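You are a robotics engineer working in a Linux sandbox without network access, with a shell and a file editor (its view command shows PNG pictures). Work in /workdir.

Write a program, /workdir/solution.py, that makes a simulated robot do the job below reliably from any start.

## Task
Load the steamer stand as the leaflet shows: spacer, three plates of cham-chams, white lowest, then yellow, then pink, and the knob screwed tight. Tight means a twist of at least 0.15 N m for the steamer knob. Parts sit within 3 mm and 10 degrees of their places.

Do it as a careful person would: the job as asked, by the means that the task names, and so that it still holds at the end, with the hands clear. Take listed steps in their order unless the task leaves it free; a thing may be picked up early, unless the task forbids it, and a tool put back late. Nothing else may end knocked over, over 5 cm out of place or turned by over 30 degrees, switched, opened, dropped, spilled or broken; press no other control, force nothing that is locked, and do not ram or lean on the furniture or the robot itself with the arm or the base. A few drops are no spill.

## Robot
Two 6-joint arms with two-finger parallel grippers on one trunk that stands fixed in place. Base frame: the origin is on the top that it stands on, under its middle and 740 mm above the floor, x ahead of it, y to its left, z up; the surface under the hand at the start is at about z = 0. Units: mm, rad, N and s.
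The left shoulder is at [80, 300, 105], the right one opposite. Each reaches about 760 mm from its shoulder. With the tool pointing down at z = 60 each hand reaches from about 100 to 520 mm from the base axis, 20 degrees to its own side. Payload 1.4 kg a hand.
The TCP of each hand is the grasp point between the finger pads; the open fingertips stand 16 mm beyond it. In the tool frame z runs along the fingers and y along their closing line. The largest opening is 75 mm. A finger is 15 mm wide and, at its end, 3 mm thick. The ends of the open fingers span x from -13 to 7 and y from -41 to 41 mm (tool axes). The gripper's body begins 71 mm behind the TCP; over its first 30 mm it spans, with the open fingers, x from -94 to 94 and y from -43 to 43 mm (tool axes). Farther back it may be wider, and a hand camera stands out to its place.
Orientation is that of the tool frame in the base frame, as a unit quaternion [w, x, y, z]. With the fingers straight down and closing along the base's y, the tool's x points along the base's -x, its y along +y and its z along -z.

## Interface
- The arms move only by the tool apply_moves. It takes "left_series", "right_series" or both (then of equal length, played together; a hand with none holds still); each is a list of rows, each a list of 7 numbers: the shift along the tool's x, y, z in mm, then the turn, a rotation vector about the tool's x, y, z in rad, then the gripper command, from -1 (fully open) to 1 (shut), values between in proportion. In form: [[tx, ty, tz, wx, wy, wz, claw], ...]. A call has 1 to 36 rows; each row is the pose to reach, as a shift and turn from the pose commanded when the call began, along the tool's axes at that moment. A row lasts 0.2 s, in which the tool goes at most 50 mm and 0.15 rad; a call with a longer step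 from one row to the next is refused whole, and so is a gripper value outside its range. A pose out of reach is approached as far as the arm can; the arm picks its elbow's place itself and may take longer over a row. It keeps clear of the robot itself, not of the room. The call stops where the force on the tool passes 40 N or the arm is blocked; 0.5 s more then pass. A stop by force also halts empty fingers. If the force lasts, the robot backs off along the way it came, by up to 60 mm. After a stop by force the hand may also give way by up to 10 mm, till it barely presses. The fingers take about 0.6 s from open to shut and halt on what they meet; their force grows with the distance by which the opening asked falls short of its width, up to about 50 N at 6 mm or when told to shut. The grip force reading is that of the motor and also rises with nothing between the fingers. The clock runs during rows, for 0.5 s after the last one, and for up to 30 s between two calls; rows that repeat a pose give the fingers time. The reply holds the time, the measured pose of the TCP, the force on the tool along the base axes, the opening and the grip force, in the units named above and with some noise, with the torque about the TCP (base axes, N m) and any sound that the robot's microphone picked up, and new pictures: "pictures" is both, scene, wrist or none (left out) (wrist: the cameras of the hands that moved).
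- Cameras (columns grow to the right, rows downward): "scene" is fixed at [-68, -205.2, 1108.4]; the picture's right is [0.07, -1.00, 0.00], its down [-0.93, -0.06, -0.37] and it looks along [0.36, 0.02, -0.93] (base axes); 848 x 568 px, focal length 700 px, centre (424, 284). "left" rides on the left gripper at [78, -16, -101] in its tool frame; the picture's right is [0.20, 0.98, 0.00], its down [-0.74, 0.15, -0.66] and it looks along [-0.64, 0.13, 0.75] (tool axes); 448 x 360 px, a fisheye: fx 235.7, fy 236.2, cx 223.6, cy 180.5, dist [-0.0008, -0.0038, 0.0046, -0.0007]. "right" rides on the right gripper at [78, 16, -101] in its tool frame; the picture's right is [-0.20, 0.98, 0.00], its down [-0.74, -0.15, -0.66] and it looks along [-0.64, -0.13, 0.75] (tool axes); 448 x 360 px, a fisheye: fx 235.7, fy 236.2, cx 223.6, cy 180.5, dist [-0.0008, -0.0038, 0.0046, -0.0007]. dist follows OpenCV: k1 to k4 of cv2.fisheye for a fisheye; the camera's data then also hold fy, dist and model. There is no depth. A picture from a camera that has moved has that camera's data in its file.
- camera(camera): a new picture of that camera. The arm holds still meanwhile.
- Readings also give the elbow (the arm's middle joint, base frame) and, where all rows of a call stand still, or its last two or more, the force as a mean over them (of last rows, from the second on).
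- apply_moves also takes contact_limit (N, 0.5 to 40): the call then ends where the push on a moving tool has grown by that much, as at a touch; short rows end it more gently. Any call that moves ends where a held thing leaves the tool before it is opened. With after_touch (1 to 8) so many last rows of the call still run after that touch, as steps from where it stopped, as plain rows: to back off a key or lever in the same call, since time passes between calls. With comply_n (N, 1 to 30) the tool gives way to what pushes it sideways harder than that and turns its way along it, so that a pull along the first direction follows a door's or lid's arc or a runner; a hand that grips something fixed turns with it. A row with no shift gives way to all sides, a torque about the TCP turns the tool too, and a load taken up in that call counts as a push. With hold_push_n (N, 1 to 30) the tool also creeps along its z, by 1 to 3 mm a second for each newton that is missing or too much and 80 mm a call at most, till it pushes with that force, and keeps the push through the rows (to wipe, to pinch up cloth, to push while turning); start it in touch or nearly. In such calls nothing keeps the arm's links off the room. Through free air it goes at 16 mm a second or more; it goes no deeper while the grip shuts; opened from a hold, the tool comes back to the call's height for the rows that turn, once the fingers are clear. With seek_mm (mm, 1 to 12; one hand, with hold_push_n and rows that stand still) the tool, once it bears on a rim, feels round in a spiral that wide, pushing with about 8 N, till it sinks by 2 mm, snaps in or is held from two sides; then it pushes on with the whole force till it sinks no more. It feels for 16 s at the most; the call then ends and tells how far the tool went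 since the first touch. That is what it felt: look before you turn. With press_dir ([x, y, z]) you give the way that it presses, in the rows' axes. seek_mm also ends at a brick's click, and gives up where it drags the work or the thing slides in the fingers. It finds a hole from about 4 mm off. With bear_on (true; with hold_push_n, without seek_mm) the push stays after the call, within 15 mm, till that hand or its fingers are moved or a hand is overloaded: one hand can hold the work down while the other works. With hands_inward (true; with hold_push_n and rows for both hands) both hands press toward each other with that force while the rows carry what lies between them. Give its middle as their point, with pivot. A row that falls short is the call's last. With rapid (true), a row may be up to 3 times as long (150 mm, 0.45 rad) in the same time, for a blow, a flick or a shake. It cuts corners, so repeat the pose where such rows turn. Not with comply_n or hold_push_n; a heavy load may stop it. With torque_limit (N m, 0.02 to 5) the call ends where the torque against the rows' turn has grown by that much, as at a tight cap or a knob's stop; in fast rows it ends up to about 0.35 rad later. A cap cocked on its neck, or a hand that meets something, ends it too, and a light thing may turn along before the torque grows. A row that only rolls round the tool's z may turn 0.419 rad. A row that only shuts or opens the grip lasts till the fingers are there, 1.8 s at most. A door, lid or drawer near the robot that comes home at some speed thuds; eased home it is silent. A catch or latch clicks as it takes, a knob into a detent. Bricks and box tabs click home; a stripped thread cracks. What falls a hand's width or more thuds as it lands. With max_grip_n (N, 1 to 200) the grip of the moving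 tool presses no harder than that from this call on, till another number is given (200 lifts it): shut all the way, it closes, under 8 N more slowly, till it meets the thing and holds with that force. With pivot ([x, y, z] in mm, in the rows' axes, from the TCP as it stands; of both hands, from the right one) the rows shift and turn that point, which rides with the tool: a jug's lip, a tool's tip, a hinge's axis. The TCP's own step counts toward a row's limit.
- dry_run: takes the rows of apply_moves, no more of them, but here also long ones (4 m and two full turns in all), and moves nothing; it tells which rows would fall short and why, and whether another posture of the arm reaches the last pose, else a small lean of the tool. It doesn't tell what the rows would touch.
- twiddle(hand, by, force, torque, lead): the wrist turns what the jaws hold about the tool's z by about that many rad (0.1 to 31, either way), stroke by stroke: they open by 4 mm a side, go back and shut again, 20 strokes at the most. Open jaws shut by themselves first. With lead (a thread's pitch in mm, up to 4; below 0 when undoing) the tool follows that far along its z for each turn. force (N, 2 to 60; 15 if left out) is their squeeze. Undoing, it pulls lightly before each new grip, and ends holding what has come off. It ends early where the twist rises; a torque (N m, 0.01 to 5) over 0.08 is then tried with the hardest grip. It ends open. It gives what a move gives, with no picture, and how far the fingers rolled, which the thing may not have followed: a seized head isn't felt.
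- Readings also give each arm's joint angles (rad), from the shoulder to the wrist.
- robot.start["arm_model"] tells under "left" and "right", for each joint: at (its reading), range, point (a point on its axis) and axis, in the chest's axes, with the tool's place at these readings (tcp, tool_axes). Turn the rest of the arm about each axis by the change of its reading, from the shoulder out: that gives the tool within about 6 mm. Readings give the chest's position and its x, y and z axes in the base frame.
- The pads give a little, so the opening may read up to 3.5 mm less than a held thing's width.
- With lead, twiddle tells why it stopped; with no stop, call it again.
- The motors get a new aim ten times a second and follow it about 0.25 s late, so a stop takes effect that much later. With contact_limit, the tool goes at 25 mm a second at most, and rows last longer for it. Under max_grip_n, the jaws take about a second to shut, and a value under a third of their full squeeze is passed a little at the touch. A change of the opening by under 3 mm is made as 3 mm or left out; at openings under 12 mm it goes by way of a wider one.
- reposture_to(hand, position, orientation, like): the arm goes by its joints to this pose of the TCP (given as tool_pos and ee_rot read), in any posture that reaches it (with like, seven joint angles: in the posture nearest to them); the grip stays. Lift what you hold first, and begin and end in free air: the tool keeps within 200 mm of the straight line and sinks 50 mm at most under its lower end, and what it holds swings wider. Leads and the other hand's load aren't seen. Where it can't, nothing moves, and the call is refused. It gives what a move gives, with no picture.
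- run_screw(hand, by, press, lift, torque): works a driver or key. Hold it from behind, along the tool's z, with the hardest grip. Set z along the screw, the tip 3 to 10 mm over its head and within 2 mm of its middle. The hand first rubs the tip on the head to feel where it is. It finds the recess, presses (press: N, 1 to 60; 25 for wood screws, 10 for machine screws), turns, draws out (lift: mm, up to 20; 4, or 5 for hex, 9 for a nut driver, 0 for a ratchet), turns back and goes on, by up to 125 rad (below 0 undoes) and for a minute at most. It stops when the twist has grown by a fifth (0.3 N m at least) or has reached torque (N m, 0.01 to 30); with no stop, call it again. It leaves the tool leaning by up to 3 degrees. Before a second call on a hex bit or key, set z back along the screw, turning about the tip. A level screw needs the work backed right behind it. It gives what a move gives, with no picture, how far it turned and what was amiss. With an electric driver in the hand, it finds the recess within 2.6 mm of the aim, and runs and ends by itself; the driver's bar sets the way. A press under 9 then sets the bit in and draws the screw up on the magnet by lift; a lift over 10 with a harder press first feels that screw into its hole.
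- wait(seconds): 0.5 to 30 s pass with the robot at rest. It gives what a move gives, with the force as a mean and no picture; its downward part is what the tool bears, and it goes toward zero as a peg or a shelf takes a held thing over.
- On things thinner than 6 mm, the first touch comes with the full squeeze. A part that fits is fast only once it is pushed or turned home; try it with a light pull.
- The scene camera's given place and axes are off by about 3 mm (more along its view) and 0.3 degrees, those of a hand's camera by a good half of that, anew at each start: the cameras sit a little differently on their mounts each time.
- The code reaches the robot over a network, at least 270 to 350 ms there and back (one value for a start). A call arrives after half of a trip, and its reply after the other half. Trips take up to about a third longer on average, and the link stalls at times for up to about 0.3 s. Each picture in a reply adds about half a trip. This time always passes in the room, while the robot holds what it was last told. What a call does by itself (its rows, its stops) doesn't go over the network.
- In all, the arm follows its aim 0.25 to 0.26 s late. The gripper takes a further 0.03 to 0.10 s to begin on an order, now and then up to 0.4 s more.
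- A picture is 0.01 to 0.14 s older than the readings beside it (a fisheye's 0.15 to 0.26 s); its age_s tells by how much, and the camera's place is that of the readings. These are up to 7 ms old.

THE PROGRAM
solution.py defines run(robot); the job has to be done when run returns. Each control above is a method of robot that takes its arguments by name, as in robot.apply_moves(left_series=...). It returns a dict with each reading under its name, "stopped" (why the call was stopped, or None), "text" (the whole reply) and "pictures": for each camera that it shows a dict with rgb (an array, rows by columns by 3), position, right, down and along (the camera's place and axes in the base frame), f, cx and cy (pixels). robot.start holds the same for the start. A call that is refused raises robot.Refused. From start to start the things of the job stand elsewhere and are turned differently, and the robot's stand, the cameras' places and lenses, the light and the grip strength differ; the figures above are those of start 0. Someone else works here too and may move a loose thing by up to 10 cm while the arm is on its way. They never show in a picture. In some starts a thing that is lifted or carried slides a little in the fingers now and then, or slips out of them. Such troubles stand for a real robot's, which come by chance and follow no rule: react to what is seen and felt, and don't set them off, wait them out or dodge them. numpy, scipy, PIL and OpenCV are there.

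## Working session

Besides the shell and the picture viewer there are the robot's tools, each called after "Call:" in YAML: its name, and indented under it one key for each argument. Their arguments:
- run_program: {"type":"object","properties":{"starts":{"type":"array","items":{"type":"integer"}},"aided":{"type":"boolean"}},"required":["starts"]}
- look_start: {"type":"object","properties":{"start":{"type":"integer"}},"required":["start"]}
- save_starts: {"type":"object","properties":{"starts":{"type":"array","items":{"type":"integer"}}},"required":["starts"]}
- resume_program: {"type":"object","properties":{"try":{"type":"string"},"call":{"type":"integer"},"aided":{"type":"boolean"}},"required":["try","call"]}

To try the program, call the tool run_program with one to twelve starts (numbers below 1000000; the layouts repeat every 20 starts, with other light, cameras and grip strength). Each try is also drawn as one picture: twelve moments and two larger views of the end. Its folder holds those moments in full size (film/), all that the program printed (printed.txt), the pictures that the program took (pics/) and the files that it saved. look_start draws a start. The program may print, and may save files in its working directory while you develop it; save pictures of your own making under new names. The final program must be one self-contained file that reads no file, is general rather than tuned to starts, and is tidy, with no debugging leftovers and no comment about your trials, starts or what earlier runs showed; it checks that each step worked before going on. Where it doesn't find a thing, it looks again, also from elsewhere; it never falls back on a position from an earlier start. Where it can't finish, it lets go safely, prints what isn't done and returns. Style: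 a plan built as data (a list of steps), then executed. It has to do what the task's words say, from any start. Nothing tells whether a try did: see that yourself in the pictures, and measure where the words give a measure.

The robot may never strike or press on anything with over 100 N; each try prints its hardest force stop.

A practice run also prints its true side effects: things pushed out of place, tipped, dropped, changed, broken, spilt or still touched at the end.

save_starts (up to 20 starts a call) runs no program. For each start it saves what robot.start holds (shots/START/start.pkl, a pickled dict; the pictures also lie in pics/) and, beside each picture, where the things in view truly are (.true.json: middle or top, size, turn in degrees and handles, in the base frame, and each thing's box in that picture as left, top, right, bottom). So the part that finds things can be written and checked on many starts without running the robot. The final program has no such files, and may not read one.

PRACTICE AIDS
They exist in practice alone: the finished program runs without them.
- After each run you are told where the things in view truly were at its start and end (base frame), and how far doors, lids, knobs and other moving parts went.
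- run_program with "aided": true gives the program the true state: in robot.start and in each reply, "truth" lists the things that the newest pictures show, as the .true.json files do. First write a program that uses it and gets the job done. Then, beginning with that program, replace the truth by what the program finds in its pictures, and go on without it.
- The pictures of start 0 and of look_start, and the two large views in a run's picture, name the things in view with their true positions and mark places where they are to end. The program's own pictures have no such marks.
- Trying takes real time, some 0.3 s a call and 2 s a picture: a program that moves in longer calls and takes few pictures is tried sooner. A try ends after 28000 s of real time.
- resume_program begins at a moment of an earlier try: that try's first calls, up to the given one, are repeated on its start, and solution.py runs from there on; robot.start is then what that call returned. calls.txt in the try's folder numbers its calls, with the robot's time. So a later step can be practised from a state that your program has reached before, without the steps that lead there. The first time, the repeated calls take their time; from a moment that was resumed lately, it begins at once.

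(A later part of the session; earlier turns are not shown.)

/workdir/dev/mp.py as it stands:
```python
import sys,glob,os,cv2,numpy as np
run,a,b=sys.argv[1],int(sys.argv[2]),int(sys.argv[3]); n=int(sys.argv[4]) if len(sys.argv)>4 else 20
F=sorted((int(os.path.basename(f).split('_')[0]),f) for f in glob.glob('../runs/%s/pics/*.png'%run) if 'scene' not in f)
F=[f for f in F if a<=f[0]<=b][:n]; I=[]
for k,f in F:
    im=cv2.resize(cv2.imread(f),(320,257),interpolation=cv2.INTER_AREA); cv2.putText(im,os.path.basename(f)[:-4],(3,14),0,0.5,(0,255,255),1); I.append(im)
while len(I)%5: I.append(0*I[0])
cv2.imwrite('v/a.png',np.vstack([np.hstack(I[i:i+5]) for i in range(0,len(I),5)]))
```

```bash
cd /workdir/dev; python3 mp.py 053_start139 480 590 15; cat src/a_kin.py src/h_choose.py
```

```text
import contextlib
import copy
import functools
import math
from collections import namedtuple

import cv2
import numpy as np
from scipy import ndimage
from scipy.sparse.csgraph import dijkstra
from scipy.spatial.transform import Rotation

rad = np.radians
norm = np.linalg.norm
UP = np.array([0.0, 0.0, 1.0])
QUARTER = math.pi / 2


class Setback(Exception):
    """A step did not work, but may at another attempt."""


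class Stuck(Exception):
    """The job cannot be carried on."""


# ---------------------------------------------------------------- poses (most take arrays of them)

def rot(vector):
    return Rotation.from_rotvec(np.array(vector, float)).as_matrix()


def spin(axis, angle):
    R = np.zeros(np.shape(angle) + (3, 3))
    i, j = (axis + 1) % 3, (axis + 2) % 3
    R[..., axis, axis] = 1
    R[..., i, i] = R[..., j, j] = np.cos(angle)
    R[..., j, i] = np.sin(angle)
    R[..., i, j] = -R[..., j, i]
    return R


def pose(position=(0, 0, 0), axes=np.eye(3)):
    T = np.zeros(np.broadcast_shapes(np.shape(position)[:-1], axes.shape[:-2]) + (4, 4))
    T[..., :3, :3], T[..., :3, 3], T[..., 3, 3] = axes, position, 1
    return T


def inverse(T):
    back = np.swapaxes(T[..., :3, :3], -1, -2)
    return pose(-(back @ T[..., :3, 3:])[..., 0], back)


def carry(T, points):
    return np.asarray(points, float) @ np.swapaxes(T[..., :3, :3], -1, -2) + (
        T[:3, 3] if T.ndim == 2 else T[..., None, :3, 3])


def shifted(T, by):
    return pose(T[..., :3, 3] + by, T[..., :3, :3])


def upright(position, yaw=0.0):
    return pose(position, spin(2, yaw))


def nudged(T, by):
    """T shifted by by[:3] and turned about its own origin by the rotation vector by[3:]."""
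    return pose(T[..., :3, 3] + by[..., :3], rot(by[..., 3:]) @ T[..., :3, :3])


def difference(A, B):
    """The nudge that takes B to A."""
    turn = A[..., :3, :3] @ np.swapaxes(B[..., :3, :3], -1, -2)
    return np.concatenate([A[..., :3, 3] - B[..., :3, 3], Rotation.from_matrix(turn).as_rotvec()], -1)


def yaw_of(T):
    return np.arctan2(T[..., 1, 0], T[..., 0, 0])


def lean_of(T):
    return math.acos(np.clip(T[2, 2], -1, 1))


def wrap(angle, period=2 * math.pi):
    return (angle + period / 2) % period - period / 2


def flat(angle):
    return np.stack([np.cos(angle), np.sin(angle), 0.0 * angle], -1)


def unit(vectors):
    return vectors / (norm(vectors, axis=-1, keepdims=True) + 1e-12)


def gap(a, b):
    return norm(np.asarray(a)[..., :2] - np.asarray(b)[..., :2], axis=-1)


def grid(*values):
    return np.stack(np.meshgrid(*values, indexing="ij"), -1).reshape(-1, len(values)).astype(float)


def circle(radius, height, count):
    outward = flat(np.arange(count) * 2 * math.pi / count)
    return radius * outward + height * UP, outward


def hand_axes(heading, tilt, bank=0.0):
    """Fingers down, tipped toward `heading` by `tilt`; the closing line dips by `bank`."""
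    return spin(2, heading) @ spin(0, bank) @ spin(1, -tilt) @ np.diag([-1.0, 1.0, -1.0])


# ---------------------------------------------------------------- the arm's geometry

FOOT = {"left": np.array([60.0, 300.0, 105.0]), "right": np.array([60.0, -300.0, 105.0])}
LINKS = np.array([[20, 0, 0], [0, 0, 264], [245, 0, 60], [73.9, 0, 0], [0, 0, 0], [166.4, 0, -44]])
AXES = (2, 1, 1, 1, 2, 0)
FLANGE = np.array([[0, 0, 1], [0, 1, 0], [-1, 0, 0]], float)
LOWEST = np.array([-2.5, -1.45, -1.02, -1.5, -1.5, -2.03])
HIGHEST = np.array([2.5, 2.0, 1.40, 1.52, 1.5, 2.03])
ALONG_THE_ARM = np.array([1.5, 1.75, 2, 2.25, 2.5, 2.75, 3, 3.5])


def chain(foot, q):
    """The tool's pose, and each joint's place and axis."""
    p, R = np.broadcast_to(foot[:3, 3], q.shape[:-1] + (3,)), foot[:3, :3]
    places, axes = [], []
    for k, (axis, link) in enumerate(zip(AXES, LINKS)):
        R = R @ spin(axis, q[..., k])
        places.append(p)
        axes.append(R[..., axis])
        p = p + R @ link
    return pose(p, R @ FLANGE), np.stack(places, -2), np.stack(axes, -2)


def joints_for(foot, T):
    """Joint angles with the elbow up; NaN where the arm is too short."""
    T = inverse(foot) @ T
    wrist = T[..., :3, 3] - LINKS[5, 0] * T[..., :3, 2] + LINKS[5, 2] * T[..., :3, 0]
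    swing = np.arctan2(wrist[..., 1], wrist[..., 0])
    M = spin(2, -swing) @ T[..., :3, :3] @ FLANGE.T
    pitch = wrap(np.arctan2(-M[..., 2, 0], M[..., 0, 0]) - QUARTER) + QUARTER
    out = np.hypot(wrist[..., 0], wrist[..., 1]) - LINKS[0, 0] - LINKS[3, 0] * np.cos(pitch)
    high = wrist[..., 2] + LINKS[3, 0] * np.sin(pitch)
    upper, fore, span = LINKS[1, 2], norm(LINKS[2]), np.hypot(out, high)
    span = np.where((span > 30) & (span < upper + fore), span, np.nan)
    shoulder = np.arctan2(out, high) - np.arccos((upper**2 + span**2 - fore**2) / (2 * upper * span))
    elbow = (math.pi - np.arccos((upper**2 + fore**2 - span**2) / (2 * upper * fore))
             - math.atan2(LINKS[2, 0], LINKS[2, 2]))
    return np.stack([swing, shoulder, elbow, pitch - shoulder - elbow,
                     np.arcsin(np.clip(M[..., 1, 0], -1, 1)), np.arctan2(-M[..., 1, 2], M[..., 1, 1])], -1)


def gravity_torques(q, load):
    """What each joint bears (N m), with `load` kg at the tool."""
    T, places, axes = chain(np.eye(4), q)
    p, x, z = np.moveaxis(places, -2, 0), T[..., :3, 0], T[..., :3, 2]
    weights = [(1, 1.47, (p[1] + p[2]) / 2), (2, 0.98, (p[2] + p[3]) / 2), (3, 0.47, 0.3 * p[3] + 0.7 * p[4]),
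               (4, 0.40, p[4] + 15 * z), (5, 0.55, p[4] + 85 * z + 4 * x), (5, np.array(load)[..., None], T[..., :3, 3])]
    return sum(9.81 * mass * levers(centre, places, axes) * (np.arange(6) <= k) for k, mass, centre in weights)


def levers(point, places, axes):
    """The torque at each joint (N m) of one newton that pulls straight down at the point."""
    return np.cross(point[..., None, :] - places, axes)[..., 2] / 1000


def hand_spheres(side, opening):
    """The gripper and its camera as spheres (x, y, z, radius) in the tool frame."""
    spheres, outward = [], -1 if side == "left" else 1
    for z in (14.5, 10.5, 5.5, 0, -8, -18, -30, -42):
        r = np.interp(z, (-50, -5, 16), (15, 3.5, 1.4))
        back, front = -6 - 1.27 * (16 - z) + 1.3 * r, 7.5 - r
        spare = np.interp(z, (-40, 5), (4, 0))
        for x in np.linspace(back, front, 2 + int((front - back) / max(1.8 * r, 5))):
            spheres += [(x, sign * (opening / 2 + r), z, r + spare) for sign in (1, -1)]
    spheres += [(x, y, -72, 21) for x in (-78, -55, -31, -8) for y in (-28, 0, 28)]
    spheres += [(-44, 0, z, 37) for z in (-105, -135, -166)]
    spheres += [(x, outward * 0.13 * (x + 44), -113, 13) for x in (0, 15, 30, 45, 60)]
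    return np.array(spheres + [(85, outward * 17, -109, 23)])


def arm_spheres(foot, q, spheres):
    """The centres and radii of the hand's spheres, then of those along the arm; also the joints' places."""
    T, places, _ = chain(foot, q)
    k, share = ALONG_THE_ARM.astype(int), ALONG_THE_ARM[:, None] % 1
    links = places[..., k, :] * (1 - share) + places[..., k + 1, :] * share
    return np.concatenate([carry(T, spheres[:, :3]), links], -2), np.r_[spheres[:, 3], np.full(len(k), 45.0)], places


def outside(across, along):
    """Signed distance from a corner, given the distances from its two sides."""
    return np.hypot(np.maximum(across, 0), np.maximum(along, 0)) + np.minimum(np.maximum(across, along), 0)


def from_segment(points, a, b):
    share = np.clip(((points - a) * (b - a)).sum(-1) / ((b - a)**2).sum(-1), 0, 1)
    return norm(points - a - share[..., None] * (b - a), axis=-1)


def from_foot(points, side):
    """The distance from an arm's post and from the plate that it stands on."""
    x, y, z = np.moveaxis(np.abs(points - FOOT[side] * (1, 1, 0)), -1, 0)
    return np.minimum(outside(np.hypot(x, y) - 45, z - 150), outside(outside(x - 36, y - 100), z - 20))


# ---------------------------------------------------------------- choosing what to move, and how

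Grasps = namedtuple("Grasps", "poses costs width opening")
Move = namedtuple("Move", "cost arm thing grasp width opening goal relay")

RISE, LOOKING, PEEPING, LETTING_GO = 45.0, 60.0, 44.0, 8.0
ON_THE_ROD, OVER_THE_ROD = 150.0, 188.0
KNOB_GRIP, KNOB_OPENING = 27.0, 46.0
FINGERTIPS = grid((-7.5, 7.5), (-1, 1), [16])


def round_grasps(height, width):
    """Tool poses in the frame of an upright round part."""
    heading, tilt = grid(rad(np.arange(0, 360, 7.5)), rad([-45, -35, -30, -25, -18, -12, 0, 12, 22, 30, 35, 40, 45, 50])).T
    return Grasps(pose(height * UP, hand_axes(heading, tilt)), 3 * np.abs(tilt - rad(33)), width, width + 16)


def sweet_grasps(skews, width, opening, depth, cost):
    """Tool poses in the frame of a cham-cham, with the closing line `skews` degrees off square to its length.
    The fingertips reach `depth` past its middle."""
    half, skew, tilt, bank = rad(grid((0, 180), skews, np.arange(-32, 41, 8), [0] if any(skews) else [-16, -8, 0, 8, 16])).T
    on_pad = np.c_[np.clip(2 * tilt, -1, 1) * (7 - depth), 0 * tilt, 16 - depth * (1 - np.abs(bank))]
    axes = hand_axes(half + skew, tilt, bank)
    return Grasps(pose(-(axes @ on_pad[..., None])[..., 0], axes), cost + 2.5 * tilt**2 + 20 * bank**2, width, opening)


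GRASPS = {"spacer": round_grasps(21, 18), "plate": round_grasps(33, 18), "knob": round_grasps(29, 32),
          "sweet": sweet_grasps([0], 24, 34, 4.5, 0)}
BY_THE_ENDS = sweet_grasps([90], 46, 56, 4.5, 2)
MAKESHIFTS = [sweet_grasps([0], 24, 34, 1.5, 12), sweet_grasps([90], 46, 56, 1.5, 14),
              sweet_grasps([-20, 20], 28, 40, 4.5, 15), sweet_grasps([-35, 35], 33, 44, 4.5, 20),
              sweet_grasps([-55, -45, 45, 55], 39, 48, 4.5, 24)]
UNROLLING = [(0.85, 0), (0.66, 2), (0.4, 6)]  # the share of a roll that is undone (the rest goes by itself), and its cost


def backed_off(T, by):
    """T lifted by so much, along the flats of the fingers."""
    closing = T[..., :3, 1]
    return shifted(T, by * unit(UP - closing * closing[..., 2:]))


def landing(T, width, level):
    """T lifted a little, and so far that the fingertips stay above the level as they let go."""
    lowest = carry(T, FINGERTIPS * (1, (width + LETTING_GO) / 2 + 3, 1))[..., 2].min(-1)
    return shifted(T, np.multiply.outer(np.maximum(level + 0.8 - lowest, 1.0), UP))


def strain(arm, T):
    """What it costs that the joints come near their limits, at each pose and above it."""
    leeway = np.minimum(arm.leeway(arm.reach(T)), arm.leeway(arm.reach(shifted(T, RISE * UP))))
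    return np.where(leeway > 0.015, 8 * np.maximum(0.2 - leeway, 0), np.inf)


def looking_width(arm, T):
    """How far the fingers open so that the camera sees between them."""
    return LOOKING if arm.clearance(arm.reach(T), LOOKING)[0] > 3 else PEEPING


def effort(arm, T, opening, skip=(), rise=RISE, opening_above=PEEPING):
    """What it costs to come down to each pose; infinite where that can't be done."""
    cost = strain(arm, T)
    for lift, width in ((0, opening), (6, opening), (rise / 2, opening), (rise, max(opening, opening_above))):
        alive = np.flatnonzero(np.isfinite(cost))
        free = arm.clearance(arm.reach(backed_off(T[alive], lift)), width, skip)
        cost[alive] += np.where(free > (2 if lift else 0.2), (lift > 0) * np.maximum(7 - free, 0)**2 / 14, np.inf)
    return cost


def swing(arm, T, most, opening, skip):
    """How far the hand can turn either way from T, about the upright through its middle."""
    turns = np.linspace(-most, most, 41)
    q = arm.reach(pose(T[:3, 3], spin(2, turns) @ T[:3, :3]))
    free = (arm.leeway(q) > 0.03) & (arm.clearance(q, opening, skip) > 1)
    runs = ndimage.label(free)[0]
    return turns[runs == runs[20]][[0, -1]] if free[20] else np.zeros(2)


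def cheapest(offers):
    """Of tuples that begin with their cost, the rest of the best feasible one."""
    return min((offer for offer in offers if np.isfinite(offer[0])), key=lambda offer: offer[0], default=[0])[1:]


class Planner:
    """Weighs the ways to get one of some things to one of some goals, directly or by a stop on the table."""

    SPOTS = grid(np.arange(130, 521, 26), np.arange(-520, 700, 26), [0])
    SAMPLE = np.unique(np.geomspace(1, 600, 48).astype(int)) - 1

    def __init__(self, room, scout):
        self.room, self.scout = room, scout

    def into_pockets(self, arm, goals):
        """For each goal and grasp of a cham-cham, the cost of setting it down there."""
        grasps, level = GRASPS["sweet"], self.room.top.at[2] + PLATE_TOP
        T = landing(goals[:, None] @ grasps.poses, grasps.width, level).reshape(-1, 4, 4)
        return effort(arm, T, grasps.width + LETTING_GO).reshape(len(goals), -1)

    def onto_rod(self, arm, goals, kind):
        """The same for a part that goes on the rod. It should go far down, and be free to turn."""
        grasps = GRASPS[kind]
        T = (goals[:, None] @ grasps.poses).reshape(-1, 4, 4)
        cost = effort(arm, T, grasps.width + LETTING_GO, (), OVER_THE_ROD - ON_THE_ROD, grasps.width + LETTING_GO)
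        for turn in rad([-45, -30, 30, 45]) * (0.3 if kind == "plate" else 1):
            cost += np.minimum(strain(arm, pose(T[:, :3, 3], spin(2, turn) @ T[:, :3, :3]) - pose(20 * UP) + pose()), 4) / 2
        for depth in np.arange(20, ON_THE_ROD - self.room.next_seat, 20):
            alive = np.flatnonzero(np.isfinite(cost))
            q = arm.reach(shifted(T[alive], -depth * UP))
            cost[alive] += 0.8 * (arm.clearance(q, grasps.width + LETTING_GO, self.room.stacked("plate")) < 2)
        return cost.reshape(len(goals), -1)

    def strokes(self, knob):
        """The arm and grasp that turn the knob best, and how far they can turn either way."""
        offers = []
        for arm in self.scout.arms:
            for heading, tilt in grid(rad(np.arange(-60, 61, 30)), rad([22, 30, 38, 46])):
                grasp = pose(KNOB_GRIP * UP, hand_axes(bearing(arm, knob.at) + heading, tilt))
                low, high = swing(arm, shifted(grasp, knob.at), rad(55), KNOB_OPENING, [knob])
                ends = upright(knob.at, np.array([low, 0, high])) @ grasp
                cost = np.minimum(strain(arm, ends), (9, 9, np.inf)).sum() + 2 * (tilt + low - high) + abs(heading) + 0.3 * arm.parked
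                offers += [(cost, arm, grasp, low, high)] * bool(high - low > 0.7)
        if not (best := cheapest(offers)):
            raise Stuck("neither hand can turn the knob")
        return best

    def picks(self, arm, thing, grasps):
        if thing.mark and self.room.top and self.shaded(thing):
            return np.full(len(grasps.poses), np.inf)
        return grasps.costs + effort(arm, thing.T @ grasps.poses, grasps.opening, [thing]) + 0.5 * arm.parked

    def shaded(self, thing):
        """Whether the thing lies where a plate on the stand overhangs it."""
        return not thing.plate and gap(thing.parts()[0], self.room.one("stand").at).min() < PLATE_RIM + 3

    def cut_off(self, thing):
        """Whether the thing would be hard to take once the plates are on the stand."""
        self.room.things.append(Thing("stack", self.room.one("stand").T))
        least = min(self.picks(arm, thing, GRASPS[thing.kind]).min() for arm in self.scout.arms)
        self.room.things.pop()
        return self.shaded(thing) or least > 3 + min(self.picks(arm, thing, GRASPS[thing.kind]).min() for arm in self.scout.arms)

    def best(self, things, goals, onward):
        """The next move. `onward` gives, for each arm, the cost of each goal and grasp."""
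        grasps, moves = GRASPS[things[0].kind], []
        for thing in things:
            for arm, costs in onward.items():
                if not (thing.askew or thing.roll) and np.isfinite(costs).any():
                    total = costs + self.picks(arm, thing, grasps)
                    goal, k = np.unravel_index(total.argmin(), total.shape)
                    moves.append(Move(total.min(), arm, thing, grasps.poses[k], *grasps[2:], goals[goal], False))
        least = min(costs.min() for costs in onward.values())
        if min((move.cost for move in moves), default=np.inf) > least + 5:
            later = [(costs.min(0)[k] + grasps.costs[k], arm, k) for arm, costs in onward.items()
                     for k in np.argsort(costs.min(0) + grasps.costs)[:5]]
            moves += [move._replace(cost=move.cost + 3) for thing in things if (move := self.relay(thing, later))]
        return min((move for move in moves if np.isfinite(move.cost)), key=lambda move: move.cost, default=None)

    def elbow_room(self, thing, spots):
        """How far the thing would lie from its nearest neighbour on each spot."""
        return np.min([other.distance(spots * (1, 1, 0) + (other.at[2] + 4) * UP) for other in self.room.things
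                       if other is not thing and other.kind != "board"], 0) - thing.size

    def free_spots(self, thing):
        """Poses in which the thing could lie in the open, on the board or among the parts. None is used twice."""
        room, size = self.room, thing.size
        spots, off = self.SPOTS.copy(), room.off_board(self.SPOTS)
        free = (np.abs(off) > size + 12) & (gap(spots, room.one("stand").at) > size + 125)
        free &= np.min([gap(spots, foot) for foot in FOOT.values()], 0) > size + 120
        free &= ((off < 0) | (gap(spots[:, None], room.found_at).min(1) < 110)) & (self.elbow_room(thing, spots) > 22)
        ring = spots[:, None] + np.vstack([np.zeros(3), circle(size + 25, 0, 12)[0]])
        free &= ((room.heights[room.cells(ring)] == 0) & (room.to_cards[room.cells(ring)] > 30)
                 & (ring[..., 1] < room.left_wall - 30)).all(1)
        spots[:, 2] = BOARD_TOP * (off < 0) + SWEET_HALVES[2] * (thing.kind == "sweet")
        poses = upright(spots[free, None], rad(np.arange(0, 360, 15))).reshape(-1, 4, 4)
        for stop in thing.stops[-4:]:
            poses = poses[(gap(poses[:, :3, 3], stop[:3, 3]) > 40) | (np.abs(wrap(yaw_of(poses) - yaw_of(stop), math.pi)) > rad(35))]
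        return poses

    def relay(self, thing, later=None):
        """A move to a free spot, where one of the `later` grasps (cost, arm, index) is easy. A roll is undone."""
        spots, usual = self.free_spots(thing), GRASPS[thing.kind]
        if later is None:
            later = [(0, arm, k) for arm in self.scout.arms for k in np.argsort(usual.costs)[:2]]
        later = [entry for entry in later if np.isfinite(entry[0])]
        if not later or not len(spots):
            return None
        second = np.array([cost + strain(arm, spots @ usual.poses[k]) for cost, arm, k in later])
        ways, moves = [(usual, 0.0, 0)], []
        if thing.kind == "sweet":
            rolls = (QUARTER, -QUARTER) if thing.roll == QUARTER else (thing.roll,) * bool(thing.roll)
            ways = [(BY_THE_ENDS, share * roll, penalty) for share, penalty in UNROLLING for roll in rolls]
            ways += [(grasps, 0.0, 12 * bool(rolls)) for grasps in (usual, BY_THE_ENDS, *MAKESHIFTS)]
        for grasps, roll, penalty in ways:
            for arm in self.scout.arms:
                if any(move.cost < grasps.costs.min() + penalty for move in moves):
                    continue
                after = pose((0, 0, 0), spin(0, -roll)) @ grasps.poses
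                lean = np.arccos(-after[:, 2, 2])
                picks = self.picks(arm, thing, grasps) + penalty + np.where(lean < rad(52), 2.5 * lean**2 * bool(roll), np.inf)
                for k in [k for k in np.argsort(picks)[:5] if np.isfinite(picks[k])]:
                    order = np.argsort(second.min(0) + strain(arm, spots @ after[k]) + gap(spots[:, :3, 3], thing.at) / 300)
                    near = order[self.SAMPLE[self.SAMPLE < len(order)]]
                    T = landing(spots[near] @ after[k], grasps.width, spots[near, 2, 3] // BOARD_TOP * BOARD_TOP)
                    cost = picks[k] + effort(arm, T, grasps.width + LETTING_GO, [thing]) + gap(T[:, :3, 3], thing.at) / 300
                    for way, (onward, taker, g) in enumerate(later):
                        if (served := (second[:, near].argmin(0) == way) & np.isfinite(cost)).any():
                            cost[served] += onward + effort(taker, spots[near[served]] @ usual.poses[g], usual.opening, [thing])
                    goal = spots[near[cost.argmin()]] @ pose((0, 0, 0), spin(0, -roll))
                    moves.append(Move(cost.min(), arm, thing, grasps.poses[k], *grasps[2:], goal, True))
        return min((move for move in moves if np.isfinite(move.cost)), key=lambda move: move.cost, default=None)

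    def tow(self, plate):
        """An arm, a pose with its shut fingers in a pocket, and a shift that brings the plate nearer to it."""
        offers, others = [], [thing for thing in self.room.things if thing is not plate]
        for arm in self.scout.arms:
            toward = bearing(arm, plate.at)
            pocket, heading, tilt = grid(yaw_of(plate.T) + QUARTER * np.arange(4), rad([-15, 0, 15]), rad([30, 36, 42, 48])).T
            axes = hand_axes(toward + heading, tilt)
            T = pose(plate.at + 56 * flat(pocket) + POCKET_FLOOR * UP - axes @ (FINGERTIPS[-1] * (1, 0, 1)), axes)
            cost = effort(arm, T, 1, [plate]) + 9 * np.abs(wrap(pocket - toward + math.pi))
            for turn, length in grid(rad(np.arange(-45, 46, 15)), (70, 100, 130)):
                shift = -length * flat(toward + turn)
                way = plate.at + np.linspace(0.2, 1, 5)[:, None] * shift + 5 * UP
                if min(thing.distance(way).min() for thing in others) > PLATE_RIM + 3:
                    total = cost + effort(arm, shifted(T, shift), 1, [plate]) + gap(way[-1], FOOT[arm.side]) / 20
                    offers.append((total.min(), arm, T[total.argmin()], shift))
        return cheapest(offers)

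    def stand_aside(self, way, thing=None):
        """An arm, a pose with its fingertips at the stud, and a shift of the stand about that way, away from the thing."""
        room, stand, offers = self.room, self.room.one("stand"), []
        for turn, length in grid(rad(np.arange(-75, 76, 15)), (25, 45)):
            shift = length * flat(math.atan2(way[1], way[0]) + turn)
            rim = stand.at + shift + circle(BASE_RIM + 4, 0, 24)[0]
            near = [other.distance(stand.at + shift + 8 * UP) for other in room.loose() if other is not thing]
            if min(near + [room.off_board(rim).min() + BASE_RIM]) < BASE_RIM + 4 or room.heights[room.cells(rim)].any():
                continue
            crowding = sum(np.maximum(PLATE_RIM + 35 - np.array(near), 0)) / 8 - length * math.cos(turn) / 4
            for arm in self.scout.arms:
                heading, tilt = grid(rad(np.arange(-60, 61, 30)), rad([15, 25, 35])).T
                axes = hand_axes(bearing(arm, stand.at) + heading, tilt)
                T = pose(stand.at + (STUD_TOP - 2) * UP - 11 * axes[:, :, 2], axes)
                cost = crowding + effort(arm, T, PEEPING, [stand]) + strain(arm, shifted(T, shift)) + np.abs(heading)
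                offers.append((cost.min(), arm, T[cost.argmin()], shift))
        return cheapest(offers)

    def rid(self, arm):
        """A move that puts down what the arm holds."""
        thing, grasp, spots = arm.held, inverse(arm.hold), self.free_spots(arm.held)
        spots = spots[np.argsort(strain(arm, spots @ grasp) + gap(spots[:, :3, 3], arm.T[:3, 3]) / 300)[:200]]
        T = landing(spots @ grasp, arm.opening, spots[:, 2, 3] // BOARD_TOP * BOARD_TOP)
        cost = effort(arm, T, arm.opening + LETTING_GO) + np.arange(len(T)) / 200
        if not np.isfinite(cost).any():
            raise Stuck(f"there is nowhere to put the {thing} down")
        return Move(cost.min(), arm, thing, grasp, arm.opening, None, spots[cost.argmin()], True)
```

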